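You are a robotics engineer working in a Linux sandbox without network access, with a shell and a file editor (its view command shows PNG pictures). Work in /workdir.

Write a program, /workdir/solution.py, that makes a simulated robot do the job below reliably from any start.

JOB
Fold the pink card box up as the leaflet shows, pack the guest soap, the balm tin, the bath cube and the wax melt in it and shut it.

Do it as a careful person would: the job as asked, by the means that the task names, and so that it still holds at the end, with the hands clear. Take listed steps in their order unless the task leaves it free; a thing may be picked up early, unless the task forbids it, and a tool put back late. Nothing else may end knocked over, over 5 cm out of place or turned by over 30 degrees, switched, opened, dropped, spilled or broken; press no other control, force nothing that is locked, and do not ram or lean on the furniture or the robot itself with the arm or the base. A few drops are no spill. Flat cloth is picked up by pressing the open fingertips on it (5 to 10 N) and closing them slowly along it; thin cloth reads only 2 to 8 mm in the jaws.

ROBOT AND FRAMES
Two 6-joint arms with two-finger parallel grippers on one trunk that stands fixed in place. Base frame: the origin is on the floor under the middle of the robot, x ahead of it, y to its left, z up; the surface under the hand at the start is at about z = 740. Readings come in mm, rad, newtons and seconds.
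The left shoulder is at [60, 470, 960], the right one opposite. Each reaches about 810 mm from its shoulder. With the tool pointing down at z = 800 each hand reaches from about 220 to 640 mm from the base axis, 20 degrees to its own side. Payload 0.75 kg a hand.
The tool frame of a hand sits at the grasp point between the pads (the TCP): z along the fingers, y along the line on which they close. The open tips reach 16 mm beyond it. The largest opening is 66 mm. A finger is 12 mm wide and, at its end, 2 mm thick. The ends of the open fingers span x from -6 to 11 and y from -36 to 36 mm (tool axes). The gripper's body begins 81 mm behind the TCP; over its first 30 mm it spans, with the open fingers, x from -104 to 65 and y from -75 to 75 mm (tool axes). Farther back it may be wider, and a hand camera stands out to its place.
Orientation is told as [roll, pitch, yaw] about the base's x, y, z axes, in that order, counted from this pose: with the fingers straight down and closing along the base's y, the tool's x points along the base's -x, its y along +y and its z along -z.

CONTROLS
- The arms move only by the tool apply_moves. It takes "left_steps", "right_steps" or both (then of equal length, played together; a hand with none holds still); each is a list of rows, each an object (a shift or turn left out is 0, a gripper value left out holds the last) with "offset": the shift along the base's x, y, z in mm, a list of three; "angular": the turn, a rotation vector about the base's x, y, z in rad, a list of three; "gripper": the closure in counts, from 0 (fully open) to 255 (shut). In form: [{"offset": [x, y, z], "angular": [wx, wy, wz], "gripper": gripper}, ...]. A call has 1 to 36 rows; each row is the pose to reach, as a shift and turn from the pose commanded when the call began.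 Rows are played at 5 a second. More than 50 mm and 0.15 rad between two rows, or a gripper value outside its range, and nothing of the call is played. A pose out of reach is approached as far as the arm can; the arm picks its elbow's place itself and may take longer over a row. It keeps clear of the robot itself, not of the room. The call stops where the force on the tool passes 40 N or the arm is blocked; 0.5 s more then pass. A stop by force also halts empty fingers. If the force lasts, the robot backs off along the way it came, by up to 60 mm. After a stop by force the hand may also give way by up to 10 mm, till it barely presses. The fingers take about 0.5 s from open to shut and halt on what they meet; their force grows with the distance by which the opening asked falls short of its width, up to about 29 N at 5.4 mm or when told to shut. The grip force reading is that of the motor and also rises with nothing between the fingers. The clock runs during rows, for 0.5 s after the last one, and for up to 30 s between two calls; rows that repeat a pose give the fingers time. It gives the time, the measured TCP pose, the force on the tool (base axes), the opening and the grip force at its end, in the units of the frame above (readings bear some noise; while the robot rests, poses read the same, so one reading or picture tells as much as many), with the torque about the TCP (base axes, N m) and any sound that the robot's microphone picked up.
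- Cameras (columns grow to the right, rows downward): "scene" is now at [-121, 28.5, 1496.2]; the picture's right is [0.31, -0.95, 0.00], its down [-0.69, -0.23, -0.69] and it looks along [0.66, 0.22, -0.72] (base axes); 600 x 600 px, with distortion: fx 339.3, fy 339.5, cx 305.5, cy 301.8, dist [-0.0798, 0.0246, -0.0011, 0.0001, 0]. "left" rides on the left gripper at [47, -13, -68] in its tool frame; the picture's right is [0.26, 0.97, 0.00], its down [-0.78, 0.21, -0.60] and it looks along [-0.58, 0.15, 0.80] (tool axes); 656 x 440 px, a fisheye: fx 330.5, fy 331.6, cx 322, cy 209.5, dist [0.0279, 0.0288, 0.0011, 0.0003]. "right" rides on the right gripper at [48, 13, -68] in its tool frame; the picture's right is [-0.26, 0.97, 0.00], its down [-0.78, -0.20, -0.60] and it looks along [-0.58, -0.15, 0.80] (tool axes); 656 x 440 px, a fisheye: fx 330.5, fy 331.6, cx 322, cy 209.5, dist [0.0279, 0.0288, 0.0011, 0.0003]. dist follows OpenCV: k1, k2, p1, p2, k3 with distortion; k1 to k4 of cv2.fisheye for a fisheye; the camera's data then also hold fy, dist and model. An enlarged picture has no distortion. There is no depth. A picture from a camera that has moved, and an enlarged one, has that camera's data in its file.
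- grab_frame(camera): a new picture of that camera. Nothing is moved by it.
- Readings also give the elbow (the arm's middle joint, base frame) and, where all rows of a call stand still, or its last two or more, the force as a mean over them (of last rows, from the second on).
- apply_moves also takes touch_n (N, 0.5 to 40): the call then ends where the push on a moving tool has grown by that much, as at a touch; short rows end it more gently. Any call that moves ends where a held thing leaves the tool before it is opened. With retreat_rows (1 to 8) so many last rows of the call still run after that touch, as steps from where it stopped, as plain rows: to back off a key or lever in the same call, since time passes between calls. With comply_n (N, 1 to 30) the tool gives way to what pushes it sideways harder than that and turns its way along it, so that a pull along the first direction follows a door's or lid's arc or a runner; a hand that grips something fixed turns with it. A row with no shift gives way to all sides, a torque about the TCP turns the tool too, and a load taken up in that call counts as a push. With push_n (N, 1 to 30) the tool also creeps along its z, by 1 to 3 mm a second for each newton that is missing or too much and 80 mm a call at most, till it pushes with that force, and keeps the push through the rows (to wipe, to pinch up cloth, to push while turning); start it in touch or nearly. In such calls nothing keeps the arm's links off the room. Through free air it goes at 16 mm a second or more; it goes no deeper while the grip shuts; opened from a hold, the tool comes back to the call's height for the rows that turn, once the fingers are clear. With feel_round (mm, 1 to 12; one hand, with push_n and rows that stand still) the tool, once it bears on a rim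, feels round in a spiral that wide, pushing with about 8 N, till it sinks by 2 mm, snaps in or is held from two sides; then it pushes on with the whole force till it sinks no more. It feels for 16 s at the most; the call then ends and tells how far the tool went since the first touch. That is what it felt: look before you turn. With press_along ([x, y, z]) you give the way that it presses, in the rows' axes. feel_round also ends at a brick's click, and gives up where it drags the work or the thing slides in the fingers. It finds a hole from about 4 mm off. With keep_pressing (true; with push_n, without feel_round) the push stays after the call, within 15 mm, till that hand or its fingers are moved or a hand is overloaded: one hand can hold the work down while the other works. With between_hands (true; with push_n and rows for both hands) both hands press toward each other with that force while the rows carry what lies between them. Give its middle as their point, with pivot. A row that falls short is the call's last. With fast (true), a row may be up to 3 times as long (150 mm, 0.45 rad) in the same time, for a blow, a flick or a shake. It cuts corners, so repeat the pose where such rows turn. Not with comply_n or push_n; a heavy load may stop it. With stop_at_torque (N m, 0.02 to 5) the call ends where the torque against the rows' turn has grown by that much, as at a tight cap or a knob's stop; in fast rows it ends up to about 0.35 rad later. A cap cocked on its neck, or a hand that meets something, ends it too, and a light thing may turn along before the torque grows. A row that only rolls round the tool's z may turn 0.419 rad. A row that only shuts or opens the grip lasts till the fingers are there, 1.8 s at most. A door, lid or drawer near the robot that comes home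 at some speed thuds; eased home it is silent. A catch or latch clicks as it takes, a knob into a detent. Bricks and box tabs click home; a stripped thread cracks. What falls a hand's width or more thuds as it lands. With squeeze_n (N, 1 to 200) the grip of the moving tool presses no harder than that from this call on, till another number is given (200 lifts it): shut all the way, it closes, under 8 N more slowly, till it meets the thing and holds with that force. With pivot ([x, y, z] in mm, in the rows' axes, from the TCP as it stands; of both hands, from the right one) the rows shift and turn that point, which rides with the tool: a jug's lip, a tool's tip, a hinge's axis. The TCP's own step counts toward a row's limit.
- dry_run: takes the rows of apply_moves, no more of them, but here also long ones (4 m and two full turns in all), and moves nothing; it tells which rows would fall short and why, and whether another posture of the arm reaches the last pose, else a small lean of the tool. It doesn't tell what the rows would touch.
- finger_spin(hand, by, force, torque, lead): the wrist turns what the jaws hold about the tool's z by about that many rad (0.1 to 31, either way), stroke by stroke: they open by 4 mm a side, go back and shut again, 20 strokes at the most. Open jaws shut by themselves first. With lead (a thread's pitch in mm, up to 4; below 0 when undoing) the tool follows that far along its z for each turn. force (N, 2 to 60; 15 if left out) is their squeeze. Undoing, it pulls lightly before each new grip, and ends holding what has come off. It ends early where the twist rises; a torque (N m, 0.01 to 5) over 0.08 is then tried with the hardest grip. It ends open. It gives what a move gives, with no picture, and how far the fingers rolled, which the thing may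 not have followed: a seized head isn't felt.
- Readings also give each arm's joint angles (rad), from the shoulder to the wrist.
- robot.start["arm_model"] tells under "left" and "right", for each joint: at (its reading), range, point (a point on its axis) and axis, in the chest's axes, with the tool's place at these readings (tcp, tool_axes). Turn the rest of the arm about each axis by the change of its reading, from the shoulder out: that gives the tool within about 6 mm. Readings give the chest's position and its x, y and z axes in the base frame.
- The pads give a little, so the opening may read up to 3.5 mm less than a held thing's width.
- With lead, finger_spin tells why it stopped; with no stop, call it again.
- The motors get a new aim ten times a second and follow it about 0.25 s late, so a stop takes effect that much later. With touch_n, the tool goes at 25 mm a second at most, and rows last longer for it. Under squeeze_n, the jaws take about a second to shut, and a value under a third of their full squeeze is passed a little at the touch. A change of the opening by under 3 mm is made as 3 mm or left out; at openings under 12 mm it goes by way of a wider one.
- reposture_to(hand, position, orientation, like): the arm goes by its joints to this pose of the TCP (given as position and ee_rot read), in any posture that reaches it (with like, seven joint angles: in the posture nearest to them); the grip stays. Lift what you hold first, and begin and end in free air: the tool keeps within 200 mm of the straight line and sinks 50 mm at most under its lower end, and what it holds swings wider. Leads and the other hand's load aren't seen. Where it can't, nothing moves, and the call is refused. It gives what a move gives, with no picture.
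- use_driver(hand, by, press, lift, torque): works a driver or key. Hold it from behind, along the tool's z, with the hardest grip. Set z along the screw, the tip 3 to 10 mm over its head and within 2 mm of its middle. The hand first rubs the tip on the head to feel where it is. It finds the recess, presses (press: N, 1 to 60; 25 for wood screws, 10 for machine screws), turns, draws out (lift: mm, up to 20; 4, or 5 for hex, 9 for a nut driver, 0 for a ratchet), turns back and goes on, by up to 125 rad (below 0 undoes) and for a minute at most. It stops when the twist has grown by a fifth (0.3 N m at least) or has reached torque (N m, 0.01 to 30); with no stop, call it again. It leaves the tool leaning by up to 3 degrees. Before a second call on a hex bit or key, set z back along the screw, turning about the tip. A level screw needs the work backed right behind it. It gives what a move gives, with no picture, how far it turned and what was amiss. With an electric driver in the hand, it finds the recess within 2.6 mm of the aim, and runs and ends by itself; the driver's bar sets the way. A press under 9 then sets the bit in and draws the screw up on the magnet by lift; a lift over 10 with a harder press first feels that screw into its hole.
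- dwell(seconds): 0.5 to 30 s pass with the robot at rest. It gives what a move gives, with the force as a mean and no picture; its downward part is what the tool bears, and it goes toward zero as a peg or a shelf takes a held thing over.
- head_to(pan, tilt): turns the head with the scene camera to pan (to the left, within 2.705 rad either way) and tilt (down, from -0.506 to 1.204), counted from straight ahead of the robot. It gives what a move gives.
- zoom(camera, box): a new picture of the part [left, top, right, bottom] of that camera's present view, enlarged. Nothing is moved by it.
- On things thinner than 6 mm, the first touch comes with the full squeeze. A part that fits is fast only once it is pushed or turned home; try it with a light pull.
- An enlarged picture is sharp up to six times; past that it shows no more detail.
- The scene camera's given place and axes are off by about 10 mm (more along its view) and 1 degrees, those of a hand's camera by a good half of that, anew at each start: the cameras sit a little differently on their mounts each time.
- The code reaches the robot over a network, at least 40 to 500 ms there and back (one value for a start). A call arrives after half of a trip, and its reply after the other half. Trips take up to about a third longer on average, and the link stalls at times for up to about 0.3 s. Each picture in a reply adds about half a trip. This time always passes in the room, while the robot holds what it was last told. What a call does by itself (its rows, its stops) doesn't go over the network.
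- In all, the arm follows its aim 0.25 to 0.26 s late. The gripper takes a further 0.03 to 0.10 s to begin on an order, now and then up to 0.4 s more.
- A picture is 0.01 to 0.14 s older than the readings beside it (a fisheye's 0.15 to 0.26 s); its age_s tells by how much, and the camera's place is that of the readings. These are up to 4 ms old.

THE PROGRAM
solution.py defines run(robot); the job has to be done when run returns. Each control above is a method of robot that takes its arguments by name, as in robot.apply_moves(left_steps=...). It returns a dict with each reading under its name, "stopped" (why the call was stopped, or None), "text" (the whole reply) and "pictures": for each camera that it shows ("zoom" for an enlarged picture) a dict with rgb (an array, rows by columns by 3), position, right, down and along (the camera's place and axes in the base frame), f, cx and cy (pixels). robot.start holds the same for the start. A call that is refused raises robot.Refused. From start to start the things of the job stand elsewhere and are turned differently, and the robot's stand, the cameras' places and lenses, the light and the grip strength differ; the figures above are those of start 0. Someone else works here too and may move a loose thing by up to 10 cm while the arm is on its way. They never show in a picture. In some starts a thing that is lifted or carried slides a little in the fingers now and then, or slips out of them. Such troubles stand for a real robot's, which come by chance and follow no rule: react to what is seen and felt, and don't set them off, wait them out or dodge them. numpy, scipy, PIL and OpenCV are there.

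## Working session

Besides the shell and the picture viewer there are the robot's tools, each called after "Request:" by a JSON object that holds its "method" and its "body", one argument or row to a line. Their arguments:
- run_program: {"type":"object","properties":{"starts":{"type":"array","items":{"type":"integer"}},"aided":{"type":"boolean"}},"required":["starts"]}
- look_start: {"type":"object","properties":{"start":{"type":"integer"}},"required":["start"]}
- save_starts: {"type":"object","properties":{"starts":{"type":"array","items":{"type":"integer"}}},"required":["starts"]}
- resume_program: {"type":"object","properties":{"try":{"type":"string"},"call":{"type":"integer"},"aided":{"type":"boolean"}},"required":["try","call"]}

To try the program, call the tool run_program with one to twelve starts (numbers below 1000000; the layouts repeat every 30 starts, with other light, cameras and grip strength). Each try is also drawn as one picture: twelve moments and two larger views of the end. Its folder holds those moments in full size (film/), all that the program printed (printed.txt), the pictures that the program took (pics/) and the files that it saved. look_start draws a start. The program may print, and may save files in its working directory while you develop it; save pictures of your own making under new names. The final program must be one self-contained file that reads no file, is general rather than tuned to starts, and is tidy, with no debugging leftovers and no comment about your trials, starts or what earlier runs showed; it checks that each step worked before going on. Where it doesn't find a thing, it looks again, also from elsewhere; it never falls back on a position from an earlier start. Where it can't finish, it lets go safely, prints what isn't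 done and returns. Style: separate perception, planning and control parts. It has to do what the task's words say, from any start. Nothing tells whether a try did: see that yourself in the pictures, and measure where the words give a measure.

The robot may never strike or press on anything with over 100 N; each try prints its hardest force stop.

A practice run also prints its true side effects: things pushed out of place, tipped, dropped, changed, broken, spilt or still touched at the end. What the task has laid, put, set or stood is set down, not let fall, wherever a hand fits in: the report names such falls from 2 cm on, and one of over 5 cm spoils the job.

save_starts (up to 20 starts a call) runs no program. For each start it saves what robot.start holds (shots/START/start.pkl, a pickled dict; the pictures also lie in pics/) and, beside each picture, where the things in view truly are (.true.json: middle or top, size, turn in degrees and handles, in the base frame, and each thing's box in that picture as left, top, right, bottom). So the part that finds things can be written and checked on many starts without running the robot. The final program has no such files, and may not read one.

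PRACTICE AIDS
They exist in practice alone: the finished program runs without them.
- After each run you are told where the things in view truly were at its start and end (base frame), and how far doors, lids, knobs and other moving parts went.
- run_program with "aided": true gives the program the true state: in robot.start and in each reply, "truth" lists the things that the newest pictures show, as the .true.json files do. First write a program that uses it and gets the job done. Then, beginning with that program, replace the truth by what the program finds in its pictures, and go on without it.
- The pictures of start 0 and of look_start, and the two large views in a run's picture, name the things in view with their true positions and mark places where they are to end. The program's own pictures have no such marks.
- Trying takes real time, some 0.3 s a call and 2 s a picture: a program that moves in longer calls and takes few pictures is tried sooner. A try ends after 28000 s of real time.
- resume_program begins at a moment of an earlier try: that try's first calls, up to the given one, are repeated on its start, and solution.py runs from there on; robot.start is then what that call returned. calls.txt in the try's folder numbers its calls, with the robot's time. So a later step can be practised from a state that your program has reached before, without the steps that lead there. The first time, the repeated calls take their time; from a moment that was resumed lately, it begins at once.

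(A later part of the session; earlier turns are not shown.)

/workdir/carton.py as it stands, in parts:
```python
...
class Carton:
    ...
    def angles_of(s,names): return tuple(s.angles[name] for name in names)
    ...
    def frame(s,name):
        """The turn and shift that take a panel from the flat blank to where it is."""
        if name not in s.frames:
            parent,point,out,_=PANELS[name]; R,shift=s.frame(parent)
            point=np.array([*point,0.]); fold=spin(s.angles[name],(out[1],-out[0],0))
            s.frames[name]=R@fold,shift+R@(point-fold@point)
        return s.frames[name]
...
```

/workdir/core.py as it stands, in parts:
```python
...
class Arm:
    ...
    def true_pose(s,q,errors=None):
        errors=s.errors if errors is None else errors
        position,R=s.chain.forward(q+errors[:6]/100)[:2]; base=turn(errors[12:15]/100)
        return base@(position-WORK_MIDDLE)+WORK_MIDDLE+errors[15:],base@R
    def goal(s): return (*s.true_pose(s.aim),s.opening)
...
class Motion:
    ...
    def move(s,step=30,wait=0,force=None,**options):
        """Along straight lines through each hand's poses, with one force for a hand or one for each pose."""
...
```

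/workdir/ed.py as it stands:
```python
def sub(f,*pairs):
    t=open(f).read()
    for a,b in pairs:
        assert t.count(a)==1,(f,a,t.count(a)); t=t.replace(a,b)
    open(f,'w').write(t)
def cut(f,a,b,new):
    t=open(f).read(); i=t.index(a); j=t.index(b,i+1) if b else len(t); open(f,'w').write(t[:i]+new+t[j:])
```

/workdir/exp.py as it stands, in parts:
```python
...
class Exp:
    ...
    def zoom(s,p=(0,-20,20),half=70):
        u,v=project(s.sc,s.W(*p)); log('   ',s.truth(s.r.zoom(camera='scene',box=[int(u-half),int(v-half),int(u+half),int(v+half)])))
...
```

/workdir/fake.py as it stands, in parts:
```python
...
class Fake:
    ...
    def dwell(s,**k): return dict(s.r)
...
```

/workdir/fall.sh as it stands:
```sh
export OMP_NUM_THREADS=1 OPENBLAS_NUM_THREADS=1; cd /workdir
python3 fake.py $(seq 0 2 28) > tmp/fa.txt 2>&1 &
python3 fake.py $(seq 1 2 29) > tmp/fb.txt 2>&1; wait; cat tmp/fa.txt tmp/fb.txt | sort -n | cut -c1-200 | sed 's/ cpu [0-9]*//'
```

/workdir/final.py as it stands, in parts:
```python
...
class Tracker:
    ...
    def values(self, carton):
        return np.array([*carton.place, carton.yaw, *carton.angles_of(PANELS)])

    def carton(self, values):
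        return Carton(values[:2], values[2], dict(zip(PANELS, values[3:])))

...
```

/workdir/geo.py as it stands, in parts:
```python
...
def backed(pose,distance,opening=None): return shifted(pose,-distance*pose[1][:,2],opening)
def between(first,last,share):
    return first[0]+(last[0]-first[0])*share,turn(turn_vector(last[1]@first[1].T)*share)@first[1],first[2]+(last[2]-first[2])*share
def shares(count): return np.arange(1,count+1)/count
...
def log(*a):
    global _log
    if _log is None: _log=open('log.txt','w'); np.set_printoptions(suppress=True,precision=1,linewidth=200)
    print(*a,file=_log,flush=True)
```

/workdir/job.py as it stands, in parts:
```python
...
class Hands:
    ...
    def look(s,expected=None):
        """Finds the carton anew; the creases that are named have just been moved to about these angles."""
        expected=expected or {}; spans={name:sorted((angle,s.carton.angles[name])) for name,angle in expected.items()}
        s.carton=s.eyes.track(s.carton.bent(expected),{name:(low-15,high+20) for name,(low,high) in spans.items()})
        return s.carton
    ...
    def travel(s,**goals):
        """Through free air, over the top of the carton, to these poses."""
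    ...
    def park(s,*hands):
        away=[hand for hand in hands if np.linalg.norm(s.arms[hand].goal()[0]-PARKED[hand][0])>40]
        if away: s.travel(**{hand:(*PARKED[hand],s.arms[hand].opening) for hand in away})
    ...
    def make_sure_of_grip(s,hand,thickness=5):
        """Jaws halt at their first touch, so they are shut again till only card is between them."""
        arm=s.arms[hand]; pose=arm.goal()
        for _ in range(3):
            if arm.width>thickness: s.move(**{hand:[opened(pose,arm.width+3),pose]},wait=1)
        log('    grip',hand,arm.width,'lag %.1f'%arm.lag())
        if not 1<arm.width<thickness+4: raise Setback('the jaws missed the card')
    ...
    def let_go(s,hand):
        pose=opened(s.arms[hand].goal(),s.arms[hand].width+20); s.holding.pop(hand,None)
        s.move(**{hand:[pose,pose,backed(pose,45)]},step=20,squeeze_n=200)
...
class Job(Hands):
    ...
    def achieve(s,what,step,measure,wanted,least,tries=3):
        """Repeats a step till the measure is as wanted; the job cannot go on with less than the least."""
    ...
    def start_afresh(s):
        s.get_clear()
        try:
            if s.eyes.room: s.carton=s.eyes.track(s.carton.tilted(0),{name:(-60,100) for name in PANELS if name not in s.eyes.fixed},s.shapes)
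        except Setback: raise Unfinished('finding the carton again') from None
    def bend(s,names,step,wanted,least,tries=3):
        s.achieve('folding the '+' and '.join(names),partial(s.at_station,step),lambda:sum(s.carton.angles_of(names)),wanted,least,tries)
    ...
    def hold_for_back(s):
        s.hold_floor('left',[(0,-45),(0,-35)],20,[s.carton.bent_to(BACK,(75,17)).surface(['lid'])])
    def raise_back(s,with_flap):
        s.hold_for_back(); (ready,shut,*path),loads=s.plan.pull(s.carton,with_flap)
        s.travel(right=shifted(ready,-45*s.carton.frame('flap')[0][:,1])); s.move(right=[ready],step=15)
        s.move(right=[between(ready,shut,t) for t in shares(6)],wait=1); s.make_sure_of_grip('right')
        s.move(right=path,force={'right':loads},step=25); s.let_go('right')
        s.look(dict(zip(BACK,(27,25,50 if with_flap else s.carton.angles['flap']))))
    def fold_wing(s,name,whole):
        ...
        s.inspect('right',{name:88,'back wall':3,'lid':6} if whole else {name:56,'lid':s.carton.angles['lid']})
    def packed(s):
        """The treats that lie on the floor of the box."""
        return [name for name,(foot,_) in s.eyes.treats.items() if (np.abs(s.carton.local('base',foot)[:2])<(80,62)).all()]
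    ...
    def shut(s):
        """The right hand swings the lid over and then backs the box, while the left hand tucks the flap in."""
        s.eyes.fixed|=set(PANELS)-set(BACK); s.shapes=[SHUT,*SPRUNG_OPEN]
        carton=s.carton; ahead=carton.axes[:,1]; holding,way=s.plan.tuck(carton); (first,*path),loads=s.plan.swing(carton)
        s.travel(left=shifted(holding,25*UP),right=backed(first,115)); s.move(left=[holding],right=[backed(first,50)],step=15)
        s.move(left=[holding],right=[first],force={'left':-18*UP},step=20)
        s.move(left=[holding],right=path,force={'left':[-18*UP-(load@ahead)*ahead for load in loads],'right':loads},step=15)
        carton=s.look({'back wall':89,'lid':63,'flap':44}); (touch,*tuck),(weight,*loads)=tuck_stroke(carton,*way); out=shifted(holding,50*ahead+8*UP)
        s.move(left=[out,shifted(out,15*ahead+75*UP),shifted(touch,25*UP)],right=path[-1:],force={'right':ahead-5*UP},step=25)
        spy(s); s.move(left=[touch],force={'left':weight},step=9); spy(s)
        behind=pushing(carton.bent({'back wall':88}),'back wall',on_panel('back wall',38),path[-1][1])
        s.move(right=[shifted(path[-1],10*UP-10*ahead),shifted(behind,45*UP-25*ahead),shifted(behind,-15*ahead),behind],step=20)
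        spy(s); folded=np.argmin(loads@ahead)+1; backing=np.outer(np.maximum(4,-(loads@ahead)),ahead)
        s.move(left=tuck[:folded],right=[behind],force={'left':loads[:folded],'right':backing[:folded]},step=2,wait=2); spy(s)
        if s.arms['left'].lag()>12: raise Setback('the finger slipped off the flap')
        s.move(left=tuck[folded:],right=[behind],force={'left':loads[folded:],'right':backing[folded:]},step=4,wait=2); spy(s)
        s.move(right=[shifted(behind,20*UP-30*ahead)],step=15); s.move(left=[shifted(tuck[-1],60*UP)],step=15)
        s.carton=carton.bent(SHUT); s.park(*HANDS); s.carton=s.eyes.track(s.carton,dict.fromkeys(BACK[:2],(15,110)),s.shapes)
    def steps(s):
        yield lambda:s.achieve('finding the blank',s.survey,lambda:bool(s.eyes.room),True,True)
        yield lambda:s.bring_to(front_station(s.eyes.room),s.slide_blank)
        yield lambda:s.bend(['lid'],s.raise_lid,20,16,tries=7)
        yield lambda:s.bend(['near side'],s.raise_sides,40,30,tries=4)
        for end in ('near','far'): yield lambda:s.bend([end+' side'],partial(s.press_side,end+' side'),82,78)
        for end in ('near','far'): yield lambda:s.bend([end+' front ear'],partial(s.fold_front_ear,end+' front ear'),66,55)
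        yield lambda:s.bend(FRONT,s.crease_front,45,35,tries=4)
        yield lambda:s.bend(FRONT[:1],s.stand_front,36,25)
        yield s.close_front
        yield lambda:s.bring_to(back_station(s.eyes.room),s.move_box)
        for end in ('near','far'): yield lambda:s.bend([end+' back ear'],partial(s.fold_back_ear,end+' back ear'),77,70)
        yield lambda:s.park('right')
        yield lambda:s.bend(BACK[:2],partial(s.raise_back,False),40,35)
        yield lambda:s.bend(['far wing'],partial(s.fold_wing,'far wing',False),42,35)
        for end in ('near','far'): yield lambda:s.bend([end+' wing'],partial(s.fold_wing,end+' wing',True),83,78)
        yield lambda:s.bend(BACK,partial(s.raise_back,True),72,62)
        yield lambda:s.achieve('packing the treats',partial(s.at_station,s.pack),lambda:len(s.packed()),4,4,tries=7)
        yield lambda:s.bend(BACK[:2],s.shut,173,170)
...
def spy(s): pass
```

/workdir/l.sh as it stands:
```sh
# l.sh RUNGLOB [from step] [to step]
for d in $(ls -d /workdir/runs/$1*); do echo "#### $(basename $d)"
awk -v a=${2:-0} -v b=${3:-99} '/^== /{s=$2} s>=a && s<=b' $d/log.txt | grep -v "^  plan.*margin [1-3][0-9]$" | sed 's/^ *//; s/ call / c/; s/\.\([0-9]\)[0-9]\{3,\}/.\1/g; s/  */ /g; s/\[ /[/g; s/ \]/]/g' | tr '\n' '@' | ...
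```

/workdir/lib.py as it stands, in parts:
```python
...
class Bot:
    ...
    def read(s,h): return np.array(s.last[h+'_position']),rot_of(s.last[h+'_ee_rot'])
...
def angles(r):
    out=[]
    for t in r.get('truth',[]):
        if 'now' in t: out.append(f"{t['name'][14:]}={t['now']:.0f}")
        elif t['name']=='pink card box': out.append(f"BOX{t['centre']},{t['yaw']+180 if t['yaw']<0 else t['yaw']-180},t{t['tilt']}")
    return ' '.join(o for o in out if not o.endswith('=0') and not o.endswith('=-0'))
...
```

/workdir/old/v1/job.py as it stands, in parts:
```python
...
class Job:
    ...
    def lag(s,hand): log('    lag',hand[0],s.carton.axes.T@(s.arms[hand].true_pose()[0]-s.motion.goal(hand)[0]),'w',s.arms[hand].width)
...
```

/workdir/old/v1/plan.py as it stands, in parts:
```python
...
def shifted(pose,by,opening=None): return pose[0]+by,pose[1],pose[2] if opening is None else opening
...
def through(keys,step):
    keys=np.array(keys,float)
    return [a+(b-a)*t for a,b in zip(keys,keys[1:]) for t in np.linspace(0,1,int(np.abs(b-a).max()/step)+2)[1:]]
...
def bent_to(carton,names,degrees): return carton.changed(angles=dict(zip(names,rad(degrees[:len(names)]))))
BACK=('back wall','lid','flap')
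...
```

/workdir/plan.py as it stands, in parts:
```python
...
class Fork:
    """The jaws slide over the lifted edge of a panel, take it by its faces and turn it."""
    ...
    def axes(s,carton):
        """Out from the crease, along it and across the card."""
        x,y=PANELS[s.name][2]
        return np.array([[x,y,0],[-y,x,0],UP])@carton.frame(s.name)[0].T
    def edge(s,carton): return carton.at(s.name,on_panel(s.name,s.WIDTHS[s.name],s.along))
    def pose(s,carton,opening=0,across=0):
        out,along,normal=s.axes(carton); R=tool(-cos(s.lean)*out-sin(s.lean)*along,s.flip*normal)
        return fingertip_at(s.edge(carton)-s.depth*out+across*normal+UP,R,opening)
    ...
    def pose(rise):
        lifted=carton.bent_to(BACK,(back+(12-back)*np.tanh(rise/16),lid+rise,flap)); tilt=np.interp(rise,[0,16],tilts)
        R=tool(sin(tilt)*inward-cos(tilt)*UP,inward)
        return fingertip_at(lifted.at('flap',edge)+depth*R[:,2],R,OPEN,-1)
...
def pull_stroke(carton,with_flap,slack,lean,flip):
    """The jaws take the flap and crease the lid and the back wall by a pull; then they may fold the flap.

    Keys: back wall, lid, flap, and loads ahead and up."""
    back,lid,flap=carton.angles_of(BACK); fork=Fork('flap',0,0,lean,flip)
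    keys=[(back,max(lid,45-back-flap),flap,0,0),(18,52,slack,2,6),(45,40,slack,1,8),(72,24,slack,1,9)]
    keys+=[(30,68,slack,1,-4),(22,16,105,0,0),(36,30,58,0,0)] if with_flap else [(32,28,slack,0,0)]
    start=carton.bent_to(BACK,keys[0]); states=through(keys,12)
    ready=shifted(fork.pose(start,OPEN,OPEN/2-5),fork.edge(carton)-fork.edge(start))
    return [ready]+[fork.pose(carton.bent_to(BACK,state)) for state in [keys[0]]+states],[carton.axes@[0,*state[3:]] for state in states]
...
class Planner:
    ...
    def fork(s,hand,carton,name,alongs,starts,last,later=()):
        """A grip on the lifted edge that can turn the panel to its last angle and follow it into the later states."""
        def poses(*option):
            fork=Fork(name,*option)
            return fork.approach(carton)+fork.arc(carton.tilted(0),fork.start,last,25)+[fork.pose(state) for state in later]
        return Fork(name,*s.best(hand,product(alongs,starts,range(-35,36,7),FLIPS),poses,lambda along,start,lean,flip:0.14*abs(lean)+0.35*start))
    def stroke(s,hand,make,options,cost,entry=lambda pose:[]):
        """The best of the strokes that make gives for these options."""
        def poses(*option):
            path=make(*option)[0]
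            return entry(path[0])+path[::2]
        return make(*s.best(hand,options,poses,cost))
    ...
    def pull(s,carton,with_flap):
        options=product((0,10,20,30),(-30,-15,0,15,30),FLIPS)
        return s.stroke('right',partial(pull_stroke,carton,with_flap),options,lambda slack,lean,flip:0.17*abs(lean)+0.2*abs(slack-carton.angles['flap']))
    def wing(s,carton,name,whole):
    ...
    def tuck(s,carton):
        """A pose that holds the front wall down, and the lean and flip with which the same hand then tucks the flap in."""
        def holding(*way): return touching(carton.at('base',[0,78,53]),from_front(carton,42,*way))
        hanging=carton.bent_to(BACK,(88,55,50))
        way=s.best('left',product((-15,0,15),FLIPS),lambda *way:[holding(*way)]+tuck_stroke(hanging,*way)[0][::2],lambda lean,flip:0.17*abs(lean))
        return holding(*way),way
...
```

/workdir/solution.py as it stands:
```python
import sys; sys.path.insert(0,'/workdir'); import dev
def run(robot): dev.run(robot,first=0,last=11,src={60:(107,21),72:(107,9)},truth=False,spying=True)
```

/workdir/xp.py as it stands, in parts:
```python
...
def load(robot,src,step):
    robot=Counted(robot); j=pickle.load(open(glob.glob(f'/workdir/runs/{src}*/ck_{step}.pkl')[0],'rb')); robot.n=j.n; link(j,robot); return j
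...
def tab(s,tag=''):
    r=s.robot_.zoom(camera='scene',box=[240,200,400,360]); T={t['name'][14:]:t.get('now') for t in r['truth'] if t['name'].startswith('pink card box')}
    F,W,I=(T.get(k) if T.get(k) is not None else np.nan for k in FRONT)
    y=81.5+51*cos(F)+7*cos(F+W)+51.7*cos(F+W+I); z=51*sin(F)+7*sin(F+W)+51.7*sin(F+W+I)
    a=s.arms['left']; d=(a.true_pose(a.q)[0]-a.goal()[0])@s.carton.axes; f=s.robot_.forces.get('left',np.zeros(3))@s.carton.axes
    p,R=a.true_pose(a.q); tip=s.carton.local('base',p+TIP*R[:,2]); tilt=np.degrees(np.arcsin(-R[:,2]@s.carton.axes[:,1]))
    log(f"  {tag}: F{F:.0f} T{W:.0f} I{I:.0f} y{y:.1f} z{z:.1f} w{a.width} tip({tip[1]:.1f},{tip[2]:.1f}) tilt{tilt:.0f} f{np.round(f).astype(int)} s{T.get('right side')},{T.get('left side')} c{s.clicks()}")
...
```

```bash
cd /workdir; for s in 58 59 60 62 63 66 69 76 77 78 83; do bash l.sh 107_start$s 19 19| cut -c1-330 | tail -1; done; grep -n "def through" -A6 geo.py
```

```text
== 19 c226 t 531.7 ; grip right 2.1 lag 3.2 ; 234 (410,-4,-23.4) B=26 L=16 P=42 
== 19 c231 t 568.7 ; grip right 2.1 lag 3.0 ; 239 (410,-4,-23.7) B=25 L=14 P=43 
== 19 c222 t 555.9 ; grip right 2.2 lag 2.7 ; 230 (409,-3,-22.6) B=25 L=16 P=43 
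== 19 c241 t 569.2 ; grip right 2.0 lag 3.8 ; 249 (407,-3,-23.0) B=26 L=15 P=44 
== 19 c226 t 559.9 ; grip right 2.1 lag 3.7 ; text: right hand out of reach, approached as far as the arm can: row 5 (row 5: joint 5 at its end (1 is at the shoulder); short by 7.0 mm and 0.0 rad) ; !! SETBACK a pose was out of reach ; 237 (402,-3,-24.3) B=24 L=14 P=43 ERR d(-1.6,-4.3,0.1) 
== 19 c234 t 590.2 ; grip right 2.2 lag 3.8 ; 242 (409,-5,-23.7) B=25 L=15 P=43 
== 19 c232 t 553.5 ; grip right 2.0 lag 2.1 ; 240 (408,-1,-22.8) B=26 L=15 P=42 
== 19 c242 t 614.3 ; grip right 2.3 lag 3.7 ; 250 (405,-3,-23.3) B=25 L=14 P=45 
== 19 c252 t 585.6 ; grip right 2.2 lag 3.4 ; 260 (409,-9,-23.6) B=24 L=16 P=42 
== 19 c253 t 588.0 ; grip right 2.0 lag 3.4 ; text: right hand out of reach, approached as far as the arm can: row 5 (row 5: joint 5 at its end (1 is at the shoulder); short by 4.0 mm and 0.0 rad) ; !! SETBACK a pose was out of reach ; 264 (407,-0,-22.9) B=25 L=15 P=42 
== 19 c240 t 591.7 ; grip right 2.3 lag 3.5 ; 248 (409,-2,-24.1) B=25 L=14 P=42 
46:def through(keys,step):
47-    """States on the way from the first key through the others, at most a step apart."""
48-    keys=np.array(keys,float)
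49-    return [a+(b-a)*t for a,b in zip(keys,keys[1:]) for t in shares(int(np.abs(b-a).max()/step)+1)]
50-def sweep(first,last,step=12): return np.linspace(first,last,int(abs(last-first)/step)+2)
51-def rectangle(length,width): return np.array([(1,1),(-1,1),(-1,-1),(1,-1)])*(length/2,width/2)
52-def box_points(x,y,z,gap=14):
```

```bash
cd /workdir; cat > ex1.py <<'E'
from xp import *
import plan
def pull_stroke(carton,with_flap,slack,lean,flip):
    back,lid,flap=carton.angles_of(BACK); fork=Fork('flap',0,0,lean,flip)
    keys=[(back,max(lid,45-back-flap),flap,0,0),(18,52,slack,2,6),(45,40,slack,1,8),(72,24,slack,1,9)]
    keys+=[(30,68,slack,1,-4),(22,16,105,0,0),(20,14,122,0,0),(30,22,80,0,0)]
    start=carton.bent_to(BACK,keys[0]); states=through(keys,12); STATES[:]=states
    ready=shifted(fork.pose(start,OPEN,OPEN/2-5),fork.edge(carton)-fork.edge(start))
    return [ready]+[fork.pose(carton.bent_to(BACK,state)) for state in [keys[0]]+states],[carton.axes@[0,*state[3:]] for state in states]
STATES=[]
def back3(s,tag):
    r=s.robot_.zoom(camera='scene',box=[200,200,440,440]); T={t['name'][14:]:t.get('now') for t in r['truth'] if t['name'].startswith('pink card box')}
    log('  ',tag,[T.get(k) for k in ('back wall','lid','lid flap')],*[np.round((a.true_pose(a.q)[0]-a.goal()[0])@s.carton.axes) for a in s.arms.values()])
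def run(robot):
    s=load(robot,'107_start60',21); plan.pull_stroke=pull_stroke; job.spy=spy
    s.hold_for_back(); (ready,shut,*path),loads=s.plan.pull(s.carton,True)
    s.travel(right=shifted(ready,-45*s.carton.frame('flap')[0][:,1])); s.move(right=[ready],step=15)
    s.move(right=[between(ready,shut,t) for t in shares(6)],wait=1); s.make_sure_of_grip('right')
    last=0; states=list(STATES)
    for i,st in enumerate(states):
        if i==len(states)-1 or any(np.allclose(st[:2],k) for k in ((72,24),(30,68),(22,16),(20,14))):
            s.move(right=path[last:i+1],force={'right':loads[last:i+1]},step=25); last=i+1; back3(s,st[:3])
    s.let_go('right'); back3(s,'rest'); s.look(dict(zip(BACK,(27,20,52)))); s.park(*HANDS); s.look()
    try: s.shut()
    except Setback as e: log('SETBACK',e); s.start_afresh()
    s.robot_.dwell(seconds=10); back3(s,'end')
E
echo "import sys; sys.path.insert(0,'/workdir'); from ex1 import run" > solution.py
```

```text
(no output)
```

Request:
{"method": "resume_program", "body": {
  "try": "107_start60",
  "call": 278,
  "aided": true
}}

```text
start 60: the program ran to its end; ended at 782 s after 46 calls; force stops 0; side effects: none; picture: runs/110_start60/film.png
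truly, at the start (base frame, mm): pink card box middle [493.0, -20.0, 741.0], turned -171.0 degrees; guest soap middle [393.0, 302.0, 757.0], turned -89.0 degrees; pink card box inside top [493.0, -22.0, 743.0], turned -171.0 degrees; balm tin middle [460.0, 276.0, 755.0], turned -93.0 degrees; bath cube middle [528.0, 303.0, 758.0], turned -100.0 degrees; wax melt middle [594.0, 279.0, 755.0], turned -87.0 degrees; pink card box right side middle [372.0, -40.0, 741.0], turned to 0.0 degrees (shut 90.0, open 0.0); treat tray middle [492.0, 281.0, 745.0], turned -93.0 degrees; pink card box right front ear middle [355.0, 67.0, 741.0], turned to -0.0 degrees (shut 90.0, open 0.0); pink card box right back ear middle [390.0, -145.0, 741.0], turned to 0.0 degrees (shut 90.0, open 0.0); pink card box front wall middle [476.0, 86.0, 741.0], turned to -0.0 degrees (shut 90.0, open 0.0); pink card box back wall middle [510.0, -126.0, 741.0], turned to -0.0 degrees (shut 90.0, open 0.0); pink card box inner wall middle [467.0, 142.0, 741.0], turned to -0.0 degrees (shut 90.0, open 0.0); pink card box wall top middle [471.0, 114.0, 741.0], turned to -0.0 degrees (shut 90.0, open 0.0); pink card box right lid wing middle [417.0, -248.0, 741.0], turned to 0.0 degrees (shut 90.0, open 0.0); pink card box lid middle [527.0, -227.0, 741.0], turned to 0.0 degrees (shut 90.0, open 0.0)
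truly, at the end (base frame, mm): pink card box middle [408.0, 5.0, 741.0], turned 158.0 degrees; guest soap middle [355.0, -16.0, 754.0], turned -111.0 degrees; pink card box inside top [408.0, 3.0, 743.0], turned 158.0 degrees; balm tin middle [429.0, -41.0, 752.0], turned -116.0 degrees; bath cube middle [456.0, 16.0, 755.0], turned 160.0 degrees; wax melt middle [381.0, 45.0, 752.0], turned -114.0 degrees; treat tray middle [492.0, 281.0, 745.0], turned -93.0 degrees; purple t-shirt middle [675.0, 494.0, 780.0], its own corners (two of the hem, then the upper outer ends) [[671.0, 414.0, 746.0], [652.0, 489.0, 745.0], [773.0, 510.0, 745.0], [602.0, 433.0, 747.0]], the middle of its top edge [727.0, 584.0, 745.0], 17% lying open; blue jeans middle [681.0, -565.0, 780.0], its own corners (two of the hem, then the upper outer ends) [[550.0, -588.0, 785.0], [656.0, -664.0, 769.0], [760.0, -664.0, 746.0], [707.0, -566.0, 750.0]], the middle of its top edge [765.0, -579.0, 745.0], 22% lying open; pink card box wall top middle [438.0, 77.0, 793.0], turned to 80.3 degrees (shut 90.0, open 0.0); pink card box left back ear middle [442.0, -94.0, 767.0], turned to 89.5 degrees (shut 90.0, open 0.0); orders basket middle [685.0, -565.0, 782.0], turned 0.0 degrees; pink card box back wall middle [377.0, -72.0, 767.0], turned to 87.6 degrees (shut 90.0, open 0.0); returns basket middle [685.0, 485.0, 782.0], turned 0.0 degrees; pink card box front wall middle [439.0, 80.0, 767.0], turned to 89.5 degrees (shut 90.0, open 0.0); pink card box inner wall middle [437.0, 74.0, 769.0], turned to 98.8 degrees (shut 90.0, open 0.0)
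truly, parts that move: pink card box right side turns from 90 (shut) to 0 (open) degrees: 0 at the start, 0 to 88.7 on the way, 88.7 at the end; pink card box right front ear turns from 90 (shut) to 0 (open) degrees: -0 at the start, -0 to 90.8 on the way, 89.6 at the end; pink card box right back ear turns from 90 (shut) to 0 (open) degrees: 0 at the start, 0 to 89.7 on the way, 89.7 at the end; pink card box front wall turns from 90 (shut) to 0 (open) degrees: -0 at the start, -0 to 90.5 on the way, 89.5 at the end; pink card box back wall turns from 90 (shut) to 0 (open) degrees: -0 at the start, -0 to 87.6 on the way, 87.6 at the end; pink card box inner wall turns from 90 (shut) to 0 (open) degrees: -0 at the start, -0 to 99.5 on the way, 98.8 at the end; pink card box wall top turns from 90 (shut) to 0 (open) degrees: -0 at the start, -0 to 80.3 on the way, 80.3 at the end; pink card box right lid wing turns from 90 (shut) to 0 (open) degrees: 0 at the start, 0 to 87.8 on the way, 87.8 at the end
```

```bash
cd /workdir; d=$(ls -dt runs/* | head -1); cut -c1-220 $d/log.txt; cat $d/printed.txt | tail
```

```text
  plan left (1, 20, 0, 0) margin 24
    281 (408,-0,-22.6)   
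  plan right (10, -15, 1) margin 26
    grip right 1.9 lag 3.7
   [72. 24. 10.] [79.2, 14.1, 13.1] [-0. -0. -1.] [ 1. -2. -3.]
   [30. 68. 10.] [36.1, 60.9, 11.7] [ 0. -0. -1.] [ 1. -0.  0.]
   [ 22.  16. 105.] [20.6, 20.3, 101.0] [ 0. -0. -1.] [1. 2. 1.]
   [ 20.  14. 122.] [18.2, 18.4, 118.3] [ 0. -0. -1.] [1. 0. 1.]
   [30. 22. 80.] [32.9, 19.8, 79.3] [ 0. -0. -1.] [ 1.  0. -1.]
   rest [32.3, 20.0, 62.1] [ 0. -0. -1.] [-0. -1.  1.]
    298 (409,-1,-22.5) B=30 L=23 P=62  
    302 (408,-1,-22.5)   
  plan left (0, -1) margin 30
  plan right (-15, 270) margin 30
    307 (408,-1,-22.6) B=86 L=69  
      spy (407,0,-22.3) fbe=89 nbe=89 [array([-1., -2.,  2.]), array([-1., -1., -5.])] [-10.9   7.5   0.8] [-5.4 -5.3  3.6] lid=70 lid flap=62 back wall=86
      spy (407,0,-22.2) fbe=89 nbe=89 [array([-2., -0., -1.]), array([-1., -1., -5.])] [ 1.4 -0.7  3.6] [-4.3 -4.9  4.3] lid flap=62 lid=70 back wall=86
      spy (407,0,-22.2) fbe=89 nbe=89 [array([-2., -0., -2.]), array([-2., -1.,  1.])] [-2.9  1.9  2.8] [-5.9 -5.2  4.1] lid flap=63 back wall=86 lid=71
      spy (409,2,-22.6) L=66 P=108 fbe=89 nbe=89 [array([ 1., -1.,  2.]), array([3., 2., 2.])] [-5.7  6.9  3.9] [-4.4 -6.1  2.6] lid flap=108 back wall=86 lid=66
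      spy (408,2,-22.2) L=94 P=86 fbe=90 nbe=90 [array([ 1.,  2., -1.]), array([3., 3., 2.])] [-4.6  7.1  9.2] [-0.1  0.   1.1] back wall=88 lid flap=86 lid=94
    322 (409,2,-22.3) B=81 L=98 P=88 ERR B-6 q0.84 L~
   end [87.6, None, None] [ 0. -0. -0.] [-1. -0.  2.]
```

```bash
cd /workdir; python3 - <<'E'
from ed import *
sub('plan.py',("[(30,68,slack,1,-4),(22,16,105,0,0),(36,30,58,0,0)]","[(30,68,slack,1,-4),(20,14,114,0,0),(28,20,73,0,0)]"),
("hanging=carton.bent_to(BACK,(88,55,50))","hanging=carton.bent_to(BACK,(88,55,55))"),
('''        return s.stroke('right',partial(pull_stroke,carton,with_flap),options,lambda slack,lean,flip:0.17*abs(lean)+0.2*abs(slack-carton.angles['flap']))''',
'''        return s.stroke('right',partial(pull_stroke,carton,with_flap),options,lambda slack,lean,flip:0.17*abs(lean)+0.2*abs(slack-carton.angles['flap']),way_out=45)'''),
('''    def stroke(s,hand,make,options,cost,entry=lambda pose:[]):''','''    def stroke(s,hand,make,options,cost,entry=lambda pose:[],way_out=0):'''),
("return entry(path[0])+path[::2]","return entry(path[0])+path[::2]+[backed(path[-1],way_out)]"))
sub('job.py',("(27,25,50 if with_flap else s.carton.angles['flap'])","(28,22,55 if with_flap else s.carton.angles['flap'])"),
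("s.look({'back wall':89,'lid':63,'flap':44})","s.look({'back wall':88,'lid':65,'flap':55})"),
("lag()>12","lag()>8.5"),
("        yield lambda:s.bend(BACK,partial(s.raise_back,True),72,62)\n","        yield lambda:s.achieve('folding the flap',partial(s.at_station,partial(s.raise_back,True)),s.lid_readiness,40,32)\n"),
("    def packed(s):",'''    def lid_readiness(s):
        """The lid has to stand off the table and the flap has to stay folded, else no finger can tuck it in."""
        back,lid,flap=s.carton.angles_of(BACK)
        return min(back+lid+5,flap-5)
    def packed(s):'''),
("        spy(s); s.move(left=[touch],force={'left':weight},step=9); spy(s)\n","        s.move(left=[touch],force={'left':weight},step=9)\n"),("        spy(s); folded=","        folded="),
("        if s.arms['left'].lag()>8.5","        log('    lag %.1f'%s.arms['left'].lag())\n        if s.arms['left'].lag()>8.5"))
sub('carton.py',("'flap':44}","'flap':55}"))
E
bash fall.sh
```

```text
0 T 621.4 
1 T 622.0 20l:5
2 T 595.2 20l:4
3 T 610.4 
4 T 614.2 
5 T 608.4 
6 T 622.0 
7 T 609.6 
8 T 3.6 1l:4 | 1:hands have no room to drag the blank | 1:UNFINISHED moving the carton into reach
9 T 620.6 
10 T 619.4 
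11 T 589.4 
12 T 593.8 20l:6
13 T 608.8 
14 T 590.4 
15 T 614.2 20l:5
16 T 619.6 
17 T 609.6 
18 T 599.6 
19 T 622.2 
20 T 602.0 
21 T 620.8 
22 T 620.6 
23 T 619.6 
24 T 619.2 
25 T 625.0 
26 T 622.6 
27 T 617.8 
28 T 606.6 
29 T 607.0 
```

View /workdir/runs/110_start60/film/11_782s.png

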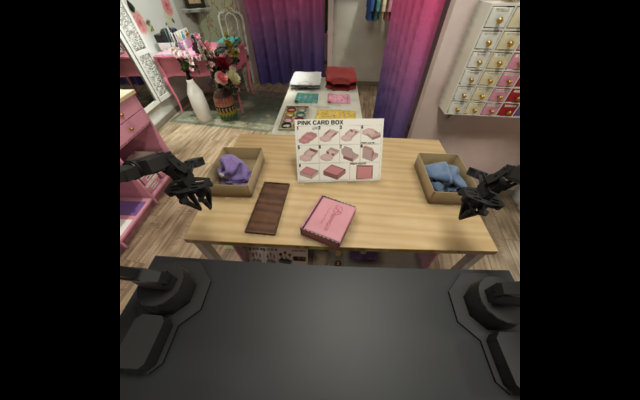

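```bash
cd /workdir; for f in geo carton core plan vision tracker job; do cp $f.py old/${f}_111.py; done; python3 build.py solution.py; wc solution.py; awk 'length>120{print FILENAME": "FNR": "length}' solution.py; grep -n "open(\|truth\|log(\|spy" solution.py; python3 -c "
import ast;ast.parse(open('solution.py').read())"; python3 -m pyflakes solution.py 2>&1 | head
```

```text
2612 lines; [(149, 121), (319, 134), (474, 134), (499, 129), (523, 123), (669, 121), (770, 123), (804, 123), (1115, 123), (1221, 124), (1414, 124), (1655, 123), (1714, 122), (1795, 122), (2256, 121)]
  2617  13525 115062 solution.py
solution.py: 149: 121
solution.py: 319: 134
solution.py: 474: 134
solution.py: 499: 129
solution.py: 523: 123
solution.py: 669: 121
solution.py: 770: 123
solution.py: 804: 123
solution.py: 1115: 123
solution.py: 1221: 124
solution.py: 1414: 124
solution.py: 1655: 123
solution.py: 1714: 122
solution.py: 1795: 122
solution.py: 2256: 121
355:        return green, np.dstack([np.log(red / green), np.log(blue / green)])
python3.13: No module named pyflakes
```

Request:
{"method": "run_program", "body": {
  "starts": [151,154,155,157,160,161,163,164,165,169,170,177]
}}

```text
start 151: the program ran to its end; ended at 855 s after 353 calls; force stops 0; side effects: none; picture: runs/111_start151/film.png
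truly, at the start (base frame, mm): pink card box middle [468.0, -6.0, 741.0], turned 172.0 degrees; guest soap middle [328.0, 344.0, 757.0], turned -89.0 degrees; pink card box inside top [467.0, -7.0, 743.0], turned 172.0 degrees; balm tin middle [395.0, 319.0, 755.0], turned -93.0 degrees; bath cube middle [462.0, 345.0, 758.0], turned -100.0 degrees; wax melt middle [529.0, 322.0, 755.0], turned -87.0 degrees; pink card box right side middle [347.0, 12.0, 741.0], turned to 0.0 degrees (shut 90.0, open 0.0); pink card box right back ear middle [331.0, -94.0, 741.0], turned to 0.0 degrees (shut 90.0, open 0.0); pink card box right front ear middle [363.0, 118.0, 741.0], turned to -0.0 degrees (shut 90.0, open 0.0); pink card box back wall middle [452.0, -112.0, 741.0], turned to -0.0 degrees (shut 90.0, open 0.0); pink card box front wall middle [483.0, 100.0, 741.0], turned to -0.0 degrees (shut 90.0, open 0.0); pink card box right lid wing middle [326.0, -200.0, 741.0], turned to 0.0 degrees (shut 90.0, open 0.0); treat tray middle [427.0, 323.0, 745.0], turned -93.0 degrees; pink card box wall top middle [487.0, 129.0, 741.0], turned to -0.0 degrees (shut 90.0, open 0.0); pink card box inner wall middle [492.0, 157.0, 741.0], turned to -0.0 degrees (shut 90.0, open 0.0); pink card box lid middle [437.0, -213.0, 741.0], turned to 0.0 degrees (shut 90.0, open 0.0)
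truly, at the end (base frame, mm): pink card box middle [405.0, 4.0, 741.0], turned 158.0 degrees; guest soap middle [353.0, -16.0, 754.0], turned -113.0 degrees; pink card box inside top [404.0, 3.0, 743.0], turned 158.0 degrees; balm tin middle [395.0, 319.0, 755.0], turned -93.0 degrees; bath cube middle [452.0, 13.0, 755.0], turned -109.0 degrees; wax melt middle [380.0, 49.0, 752.0], turned -112.0 degrees; pink card box lid flap middle [312.0, -221.0, 885.0], turned to 47.6 degrees (shut 90.0, open 0.0); treat tray middle [427.0, 323.0, 745.0], turned -93.0 degrees; pink card box left lid wing middle [423.0, -192.0, 831.0], turned to 91.4 degrees (shut 90.0, open 0.0); pink card box lid middle [334.0, -167.0, 814.0], turned to 15.6 degrees (shut 90.0, open 0.0); blue jeans middle [631.0, -515.0, 780.0], its own corners (two of the hem, then the upper outer ends) [[500.0, -538.0, 785.0], [606.0, -614.0, 769.0], [710.0, -614.0, 746.0], [657.0, -516.0, 750.0]], the middle of its top edge [715.0, -529.0, 745.0], 22% lying open; pink card box right lid wing middle [253.0, -123.0, 831.0], turned to 89.1 degrees (shut 90.0, open 0.0); orders basket middle [635.0, -515.0, 782.0], turned 0.0 degrees; purple t-shirt middle [625.0, 544.0, 780.0], its own corners (two of the hem, then the upper outer ends) [[621.0, 464.0, 746.0], [602.0, 539.0, 745.0], [723.0, 560.0, 745.0], [552.0, 483.0, 747.0]], the middle of its top edge [677.0, 634.0, 745.0], 17% lying open; returns basket middle [635.0, 535.0, 782.0], turned 0.0 degrees; pink card box back wall middle [365.0, -93.0, 752.0], turned to 25.3 degrees (shut 90.0, open 0.0)
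truly, parts that move: pink card box right side turns from 90 (shut) to 0 (open) degrees: 0 at the start, 0 to 161.4 on the way, 88.8 at the end; pink card box right back ear turns from 90 (shut) to 0 (open) degrees: 0 at the start, -78.9 to 162.5 on the way, 84.7 at the end; pink card box right front ear turns from 90 (shut) to 0 (open) degrees: -0 at the start, -78.8 to 150.1 on the way, 89.6 at the end; pink card box back wall turns from 90 (shut) to 0 (open) degrees: -0 at the start, -2.5 to 38.1 on the way, 25.3 at the end; pink card box front wall turns from 90 (shut) to 0 (open) degrees: -0 at the start, -0.2 to 91.6 on the way, 89.5 at the end; pink card box right lid wing turns from 90 (shut) to 0 (open) degrees: 0 at the start, 0 to 170.7 on the way, 89.1 at the end; pink card box wall top turns from 90 (shut) to 0 (open) degrees: -0 at the start, -0.2 to 98 on the way, 81.2 at the end; pink card box inner wall turns from 90 (shut) to 0 (open) degrees: -0 at the start, -0 to 111.6 on the way, 97.9 at the end
Not done: packing the treats, and all that comes after it.

start 154: the program ran to its end; ended at 729 s after 312 calls; force stops 0; side effects: none; picture: runs/111_start154/film.png
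truly, at the start (base frame, mm): pink card box middle [402.0, -102.0, 741.0], turned -177.0 degrees; guest soap middle [331.0, 250.0, 757.0], turned -91.0 degrees; pink card box inside top [402.0, -104.0, 743.0], turned -177.0 degrees; balm tin middle [397.0, 222.0, 755.0], turned -95.0 degrees; bath cube middle [465.0, 247.0, 758.0], turned -102.0 degrees; wax melt middle [532.0, 222.0, 755.0], turned -89.0 degrees; purple t-shirt middle [625.0, 444.0, 780.0], its own corners (two of the hem, then the upper outer ends) [[621.0, 364.0, 746.0], [602.0, 439.0, 745.0], [723.0, 460.0, 745.0], [552.0, 383.0, 747.0]], the middle of its top edge [677.0, 534.0, 745.0], 17% lying open; pink card box right side middle [280.0, -109.0, 741.0], turned to 0.0 degrees (shut 90.0, open 0.0); pink card box right front ear middle [274.0, -2.0, 741.0], turned to -0.0 degrees (shut 90.0, open 0.0); returns basket middle [635.0, 435.0, 782.0], turned 0.0 degrees; treat tray middle [430.0, 226.0, 745.0], turned -95.0 degrees; pink card box front wall middle [395.0, 5.0, 741.0], turned to -0.0 degrees (shut 90.0, open 0.0); pink card box wall top middle [394.0, 34.0, 741.0], turned to -0.0 degrees (shut 90.0, open 0.0); pink card box right back ear middle [286.0, -216.0, 741.0], turned to 0.0 degrees (shut 90.0, open 0.0); pink card box inner wall middle [392.0, 62.0, 741.0], turned to -0.0 degrees (shut 90.0, open 0.0); pink card box back wall middle [408.0, -209.0, 741.0], turned to -0.0 degrees (shut 90.0, open 0.0)
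truly, at the end (base frame, mm): pink card box middle [404.0, 1.0, 741.0], turned 157.0 degrees; wax melt middle [381.0, 46.0, 752.0], turned -113.0 degrees; treat tray middle [430.0, 226.0, 745.0], turned -95.0 degrees; purple t-shirt middle [625.0, 444.0, 780.0], its own corners (two of the hem, then the upper outer ends) [[621.0, 364.0, 746.0], [602.0, 439.0, 745.0], [723.0, 460.0, 745.0], [552.0, 383.0, 747.0]], the middle of its top edge [677.0, 534.0, 745.0], 17% lying open; returns basket middle [635.0, 435.0, 782.0], turned 0.0 degrees; blue jeans middle [631.0, -615.0, 780.0], its own corners (two of the hem, then the upper outer ends) [[500.0, -638.0, 785.0], [606.0, -714.0, 769.0], [710.0, -714.0, 746.0], [657.0, -616.0, 750.0]], the middle of its top edge [715.0, -629.0, 745.0], 22% lying open; orders basket middle [635.0, -615.0, 782.0], turned 0.0 degrees; pink card box wall top middle [435.0, 73.0, 793.0], turned to 81.3 degrees (shut 90.0, open 0.0); pink card box back wall middle [372.0, -75.0, 767.0], turned to 87.5 degrees (shut 90.0, open 0.0); pink card box front wall middle [436.0, 76.0, 767.0], turned to 89.6 degrees (shut 90.0, open 0.0); pink card box inner wall middle [433.0, 70.0, 768.0], turned to 98.7 degrees (shut 90.0, open 0.0); pink card box lid flap middle [432.0, 66.0, 770.0], turned to 86.1 degrees (shut 90.0, open 0.0); pink card box right side middle [315.0, 39.0, 767.0], turned to 89.3 degrees (shut 90.0, open 0.0); pink card box right lid wing middle [317.0, 34.0, 772.0], turned to 88.4 degrees (shut 90.0, open 0.0); pink card box right back ear middle [311.0, -44.0, 767.0], turned to 89.7 degrees (shut 90.0, open 0.0)
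truly, parts that move: pink card box right side turns from 90 (shut) to 0 (open) degrees: 0 at the start, 0 to 161.1 on the way, 89.3 at the end; pink card box right front ear turns from 90 (shut) to 0 (open) degrees: -0 at the start, -78.3 to 149.5 on the way, 89.6 at the end; pink card box front wall turns from 90 (shut) to 0 (open) degrees: -0 at the start, -0 to 91.8 on the way, 89.6 at the end; pink card box wall top turns from 90 (shut) to 0 (open) degrees: -0 at the start, -0.3 to 97.6 on the way, 81.3 at the end; pink card box right back ear turns from 90 (shut) to 0 (open) degrees: 0 at the start, -78.3 to 162 on the way, 89.7 at the end; pink card box inner wall turns from 90 (shut) to 0 (open) degrees: -0 at the start, -0 to 111.6 on the way, 98.7 at the end; pink card box back wall turns from 90 (shut) to 0 (open) degrees: -0 at the start, -2.6 to 87.5 on the way, 87.5 at the end; pink card box lid flap turns from 90 (shut) to 0 (open) degrees: 0 at the start, 0 to 99.7 on the way, 86.1 at the end

start 155: the program ran to its end; ended at 933 s after 344 calls; force stops 1, the hardest at 40 N; side effects: none; picture: runs/111_start155/film.png
truly, at the start (base frame, mm): pink card box middle [441.0, -62.0, 741.0], turned -158.0 degrees; guest soap middle [389.0, 265.0, 757.0], turned -76.0 degrees; pink card box inside top [442.0, -64.0, 743.0], turned -158.0 degrees; balm tin middle [459.0, 255.0, 755.0], turned -80.0 degrees; bath cube middle [519.0, 296.0, 758.0], turned -87.0 degrees; wax melt middle [590.0, 289.0, 755.0], turned -74.0 degrees; pink card box right side middle [328.0, -109.0, 741.0], turned to 0.0 degrees (shut 90.0, open 0.0); pink card box right front ear middle [288.0, -9.0, 741.0], turned to -0.0 degrees (shut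 90.0, open 0.0); pink card box front wall middle [400.0, 37.0, 741.0], turned to -0.0 degrees (shut 90.0, open 0.0); pink card box wall top middle [389.0, 64.0, 741.0], turned to -0.0 degrees (shut 90.0, open 0.0); pink card box right back ear middle [369.0, -208.0, 741.0], turned to 0.0 degrees (shut 90.0, open 0.0); pink card box inner wall middle [379.0, 90.0, 741.0], turned to -0.0 degrees (shut 90.0, open 0.0); pink card box back wall middle [482.0, -161.0, 741.0], turned to -0.0 degrees (shut 90.0, open 0.0); pink card box left side middle [554.0, -16.0, 741.0], turned to 0.0 degrees (shut 90.0, open 0.0); pink card box left front ear middle [513.0, 84.0, 741.0], turned to -0.0 degrees (shut 90.0, open 0.0); treat tray middle [490.0, 267.0, 745.0], turned -80.0 degrees
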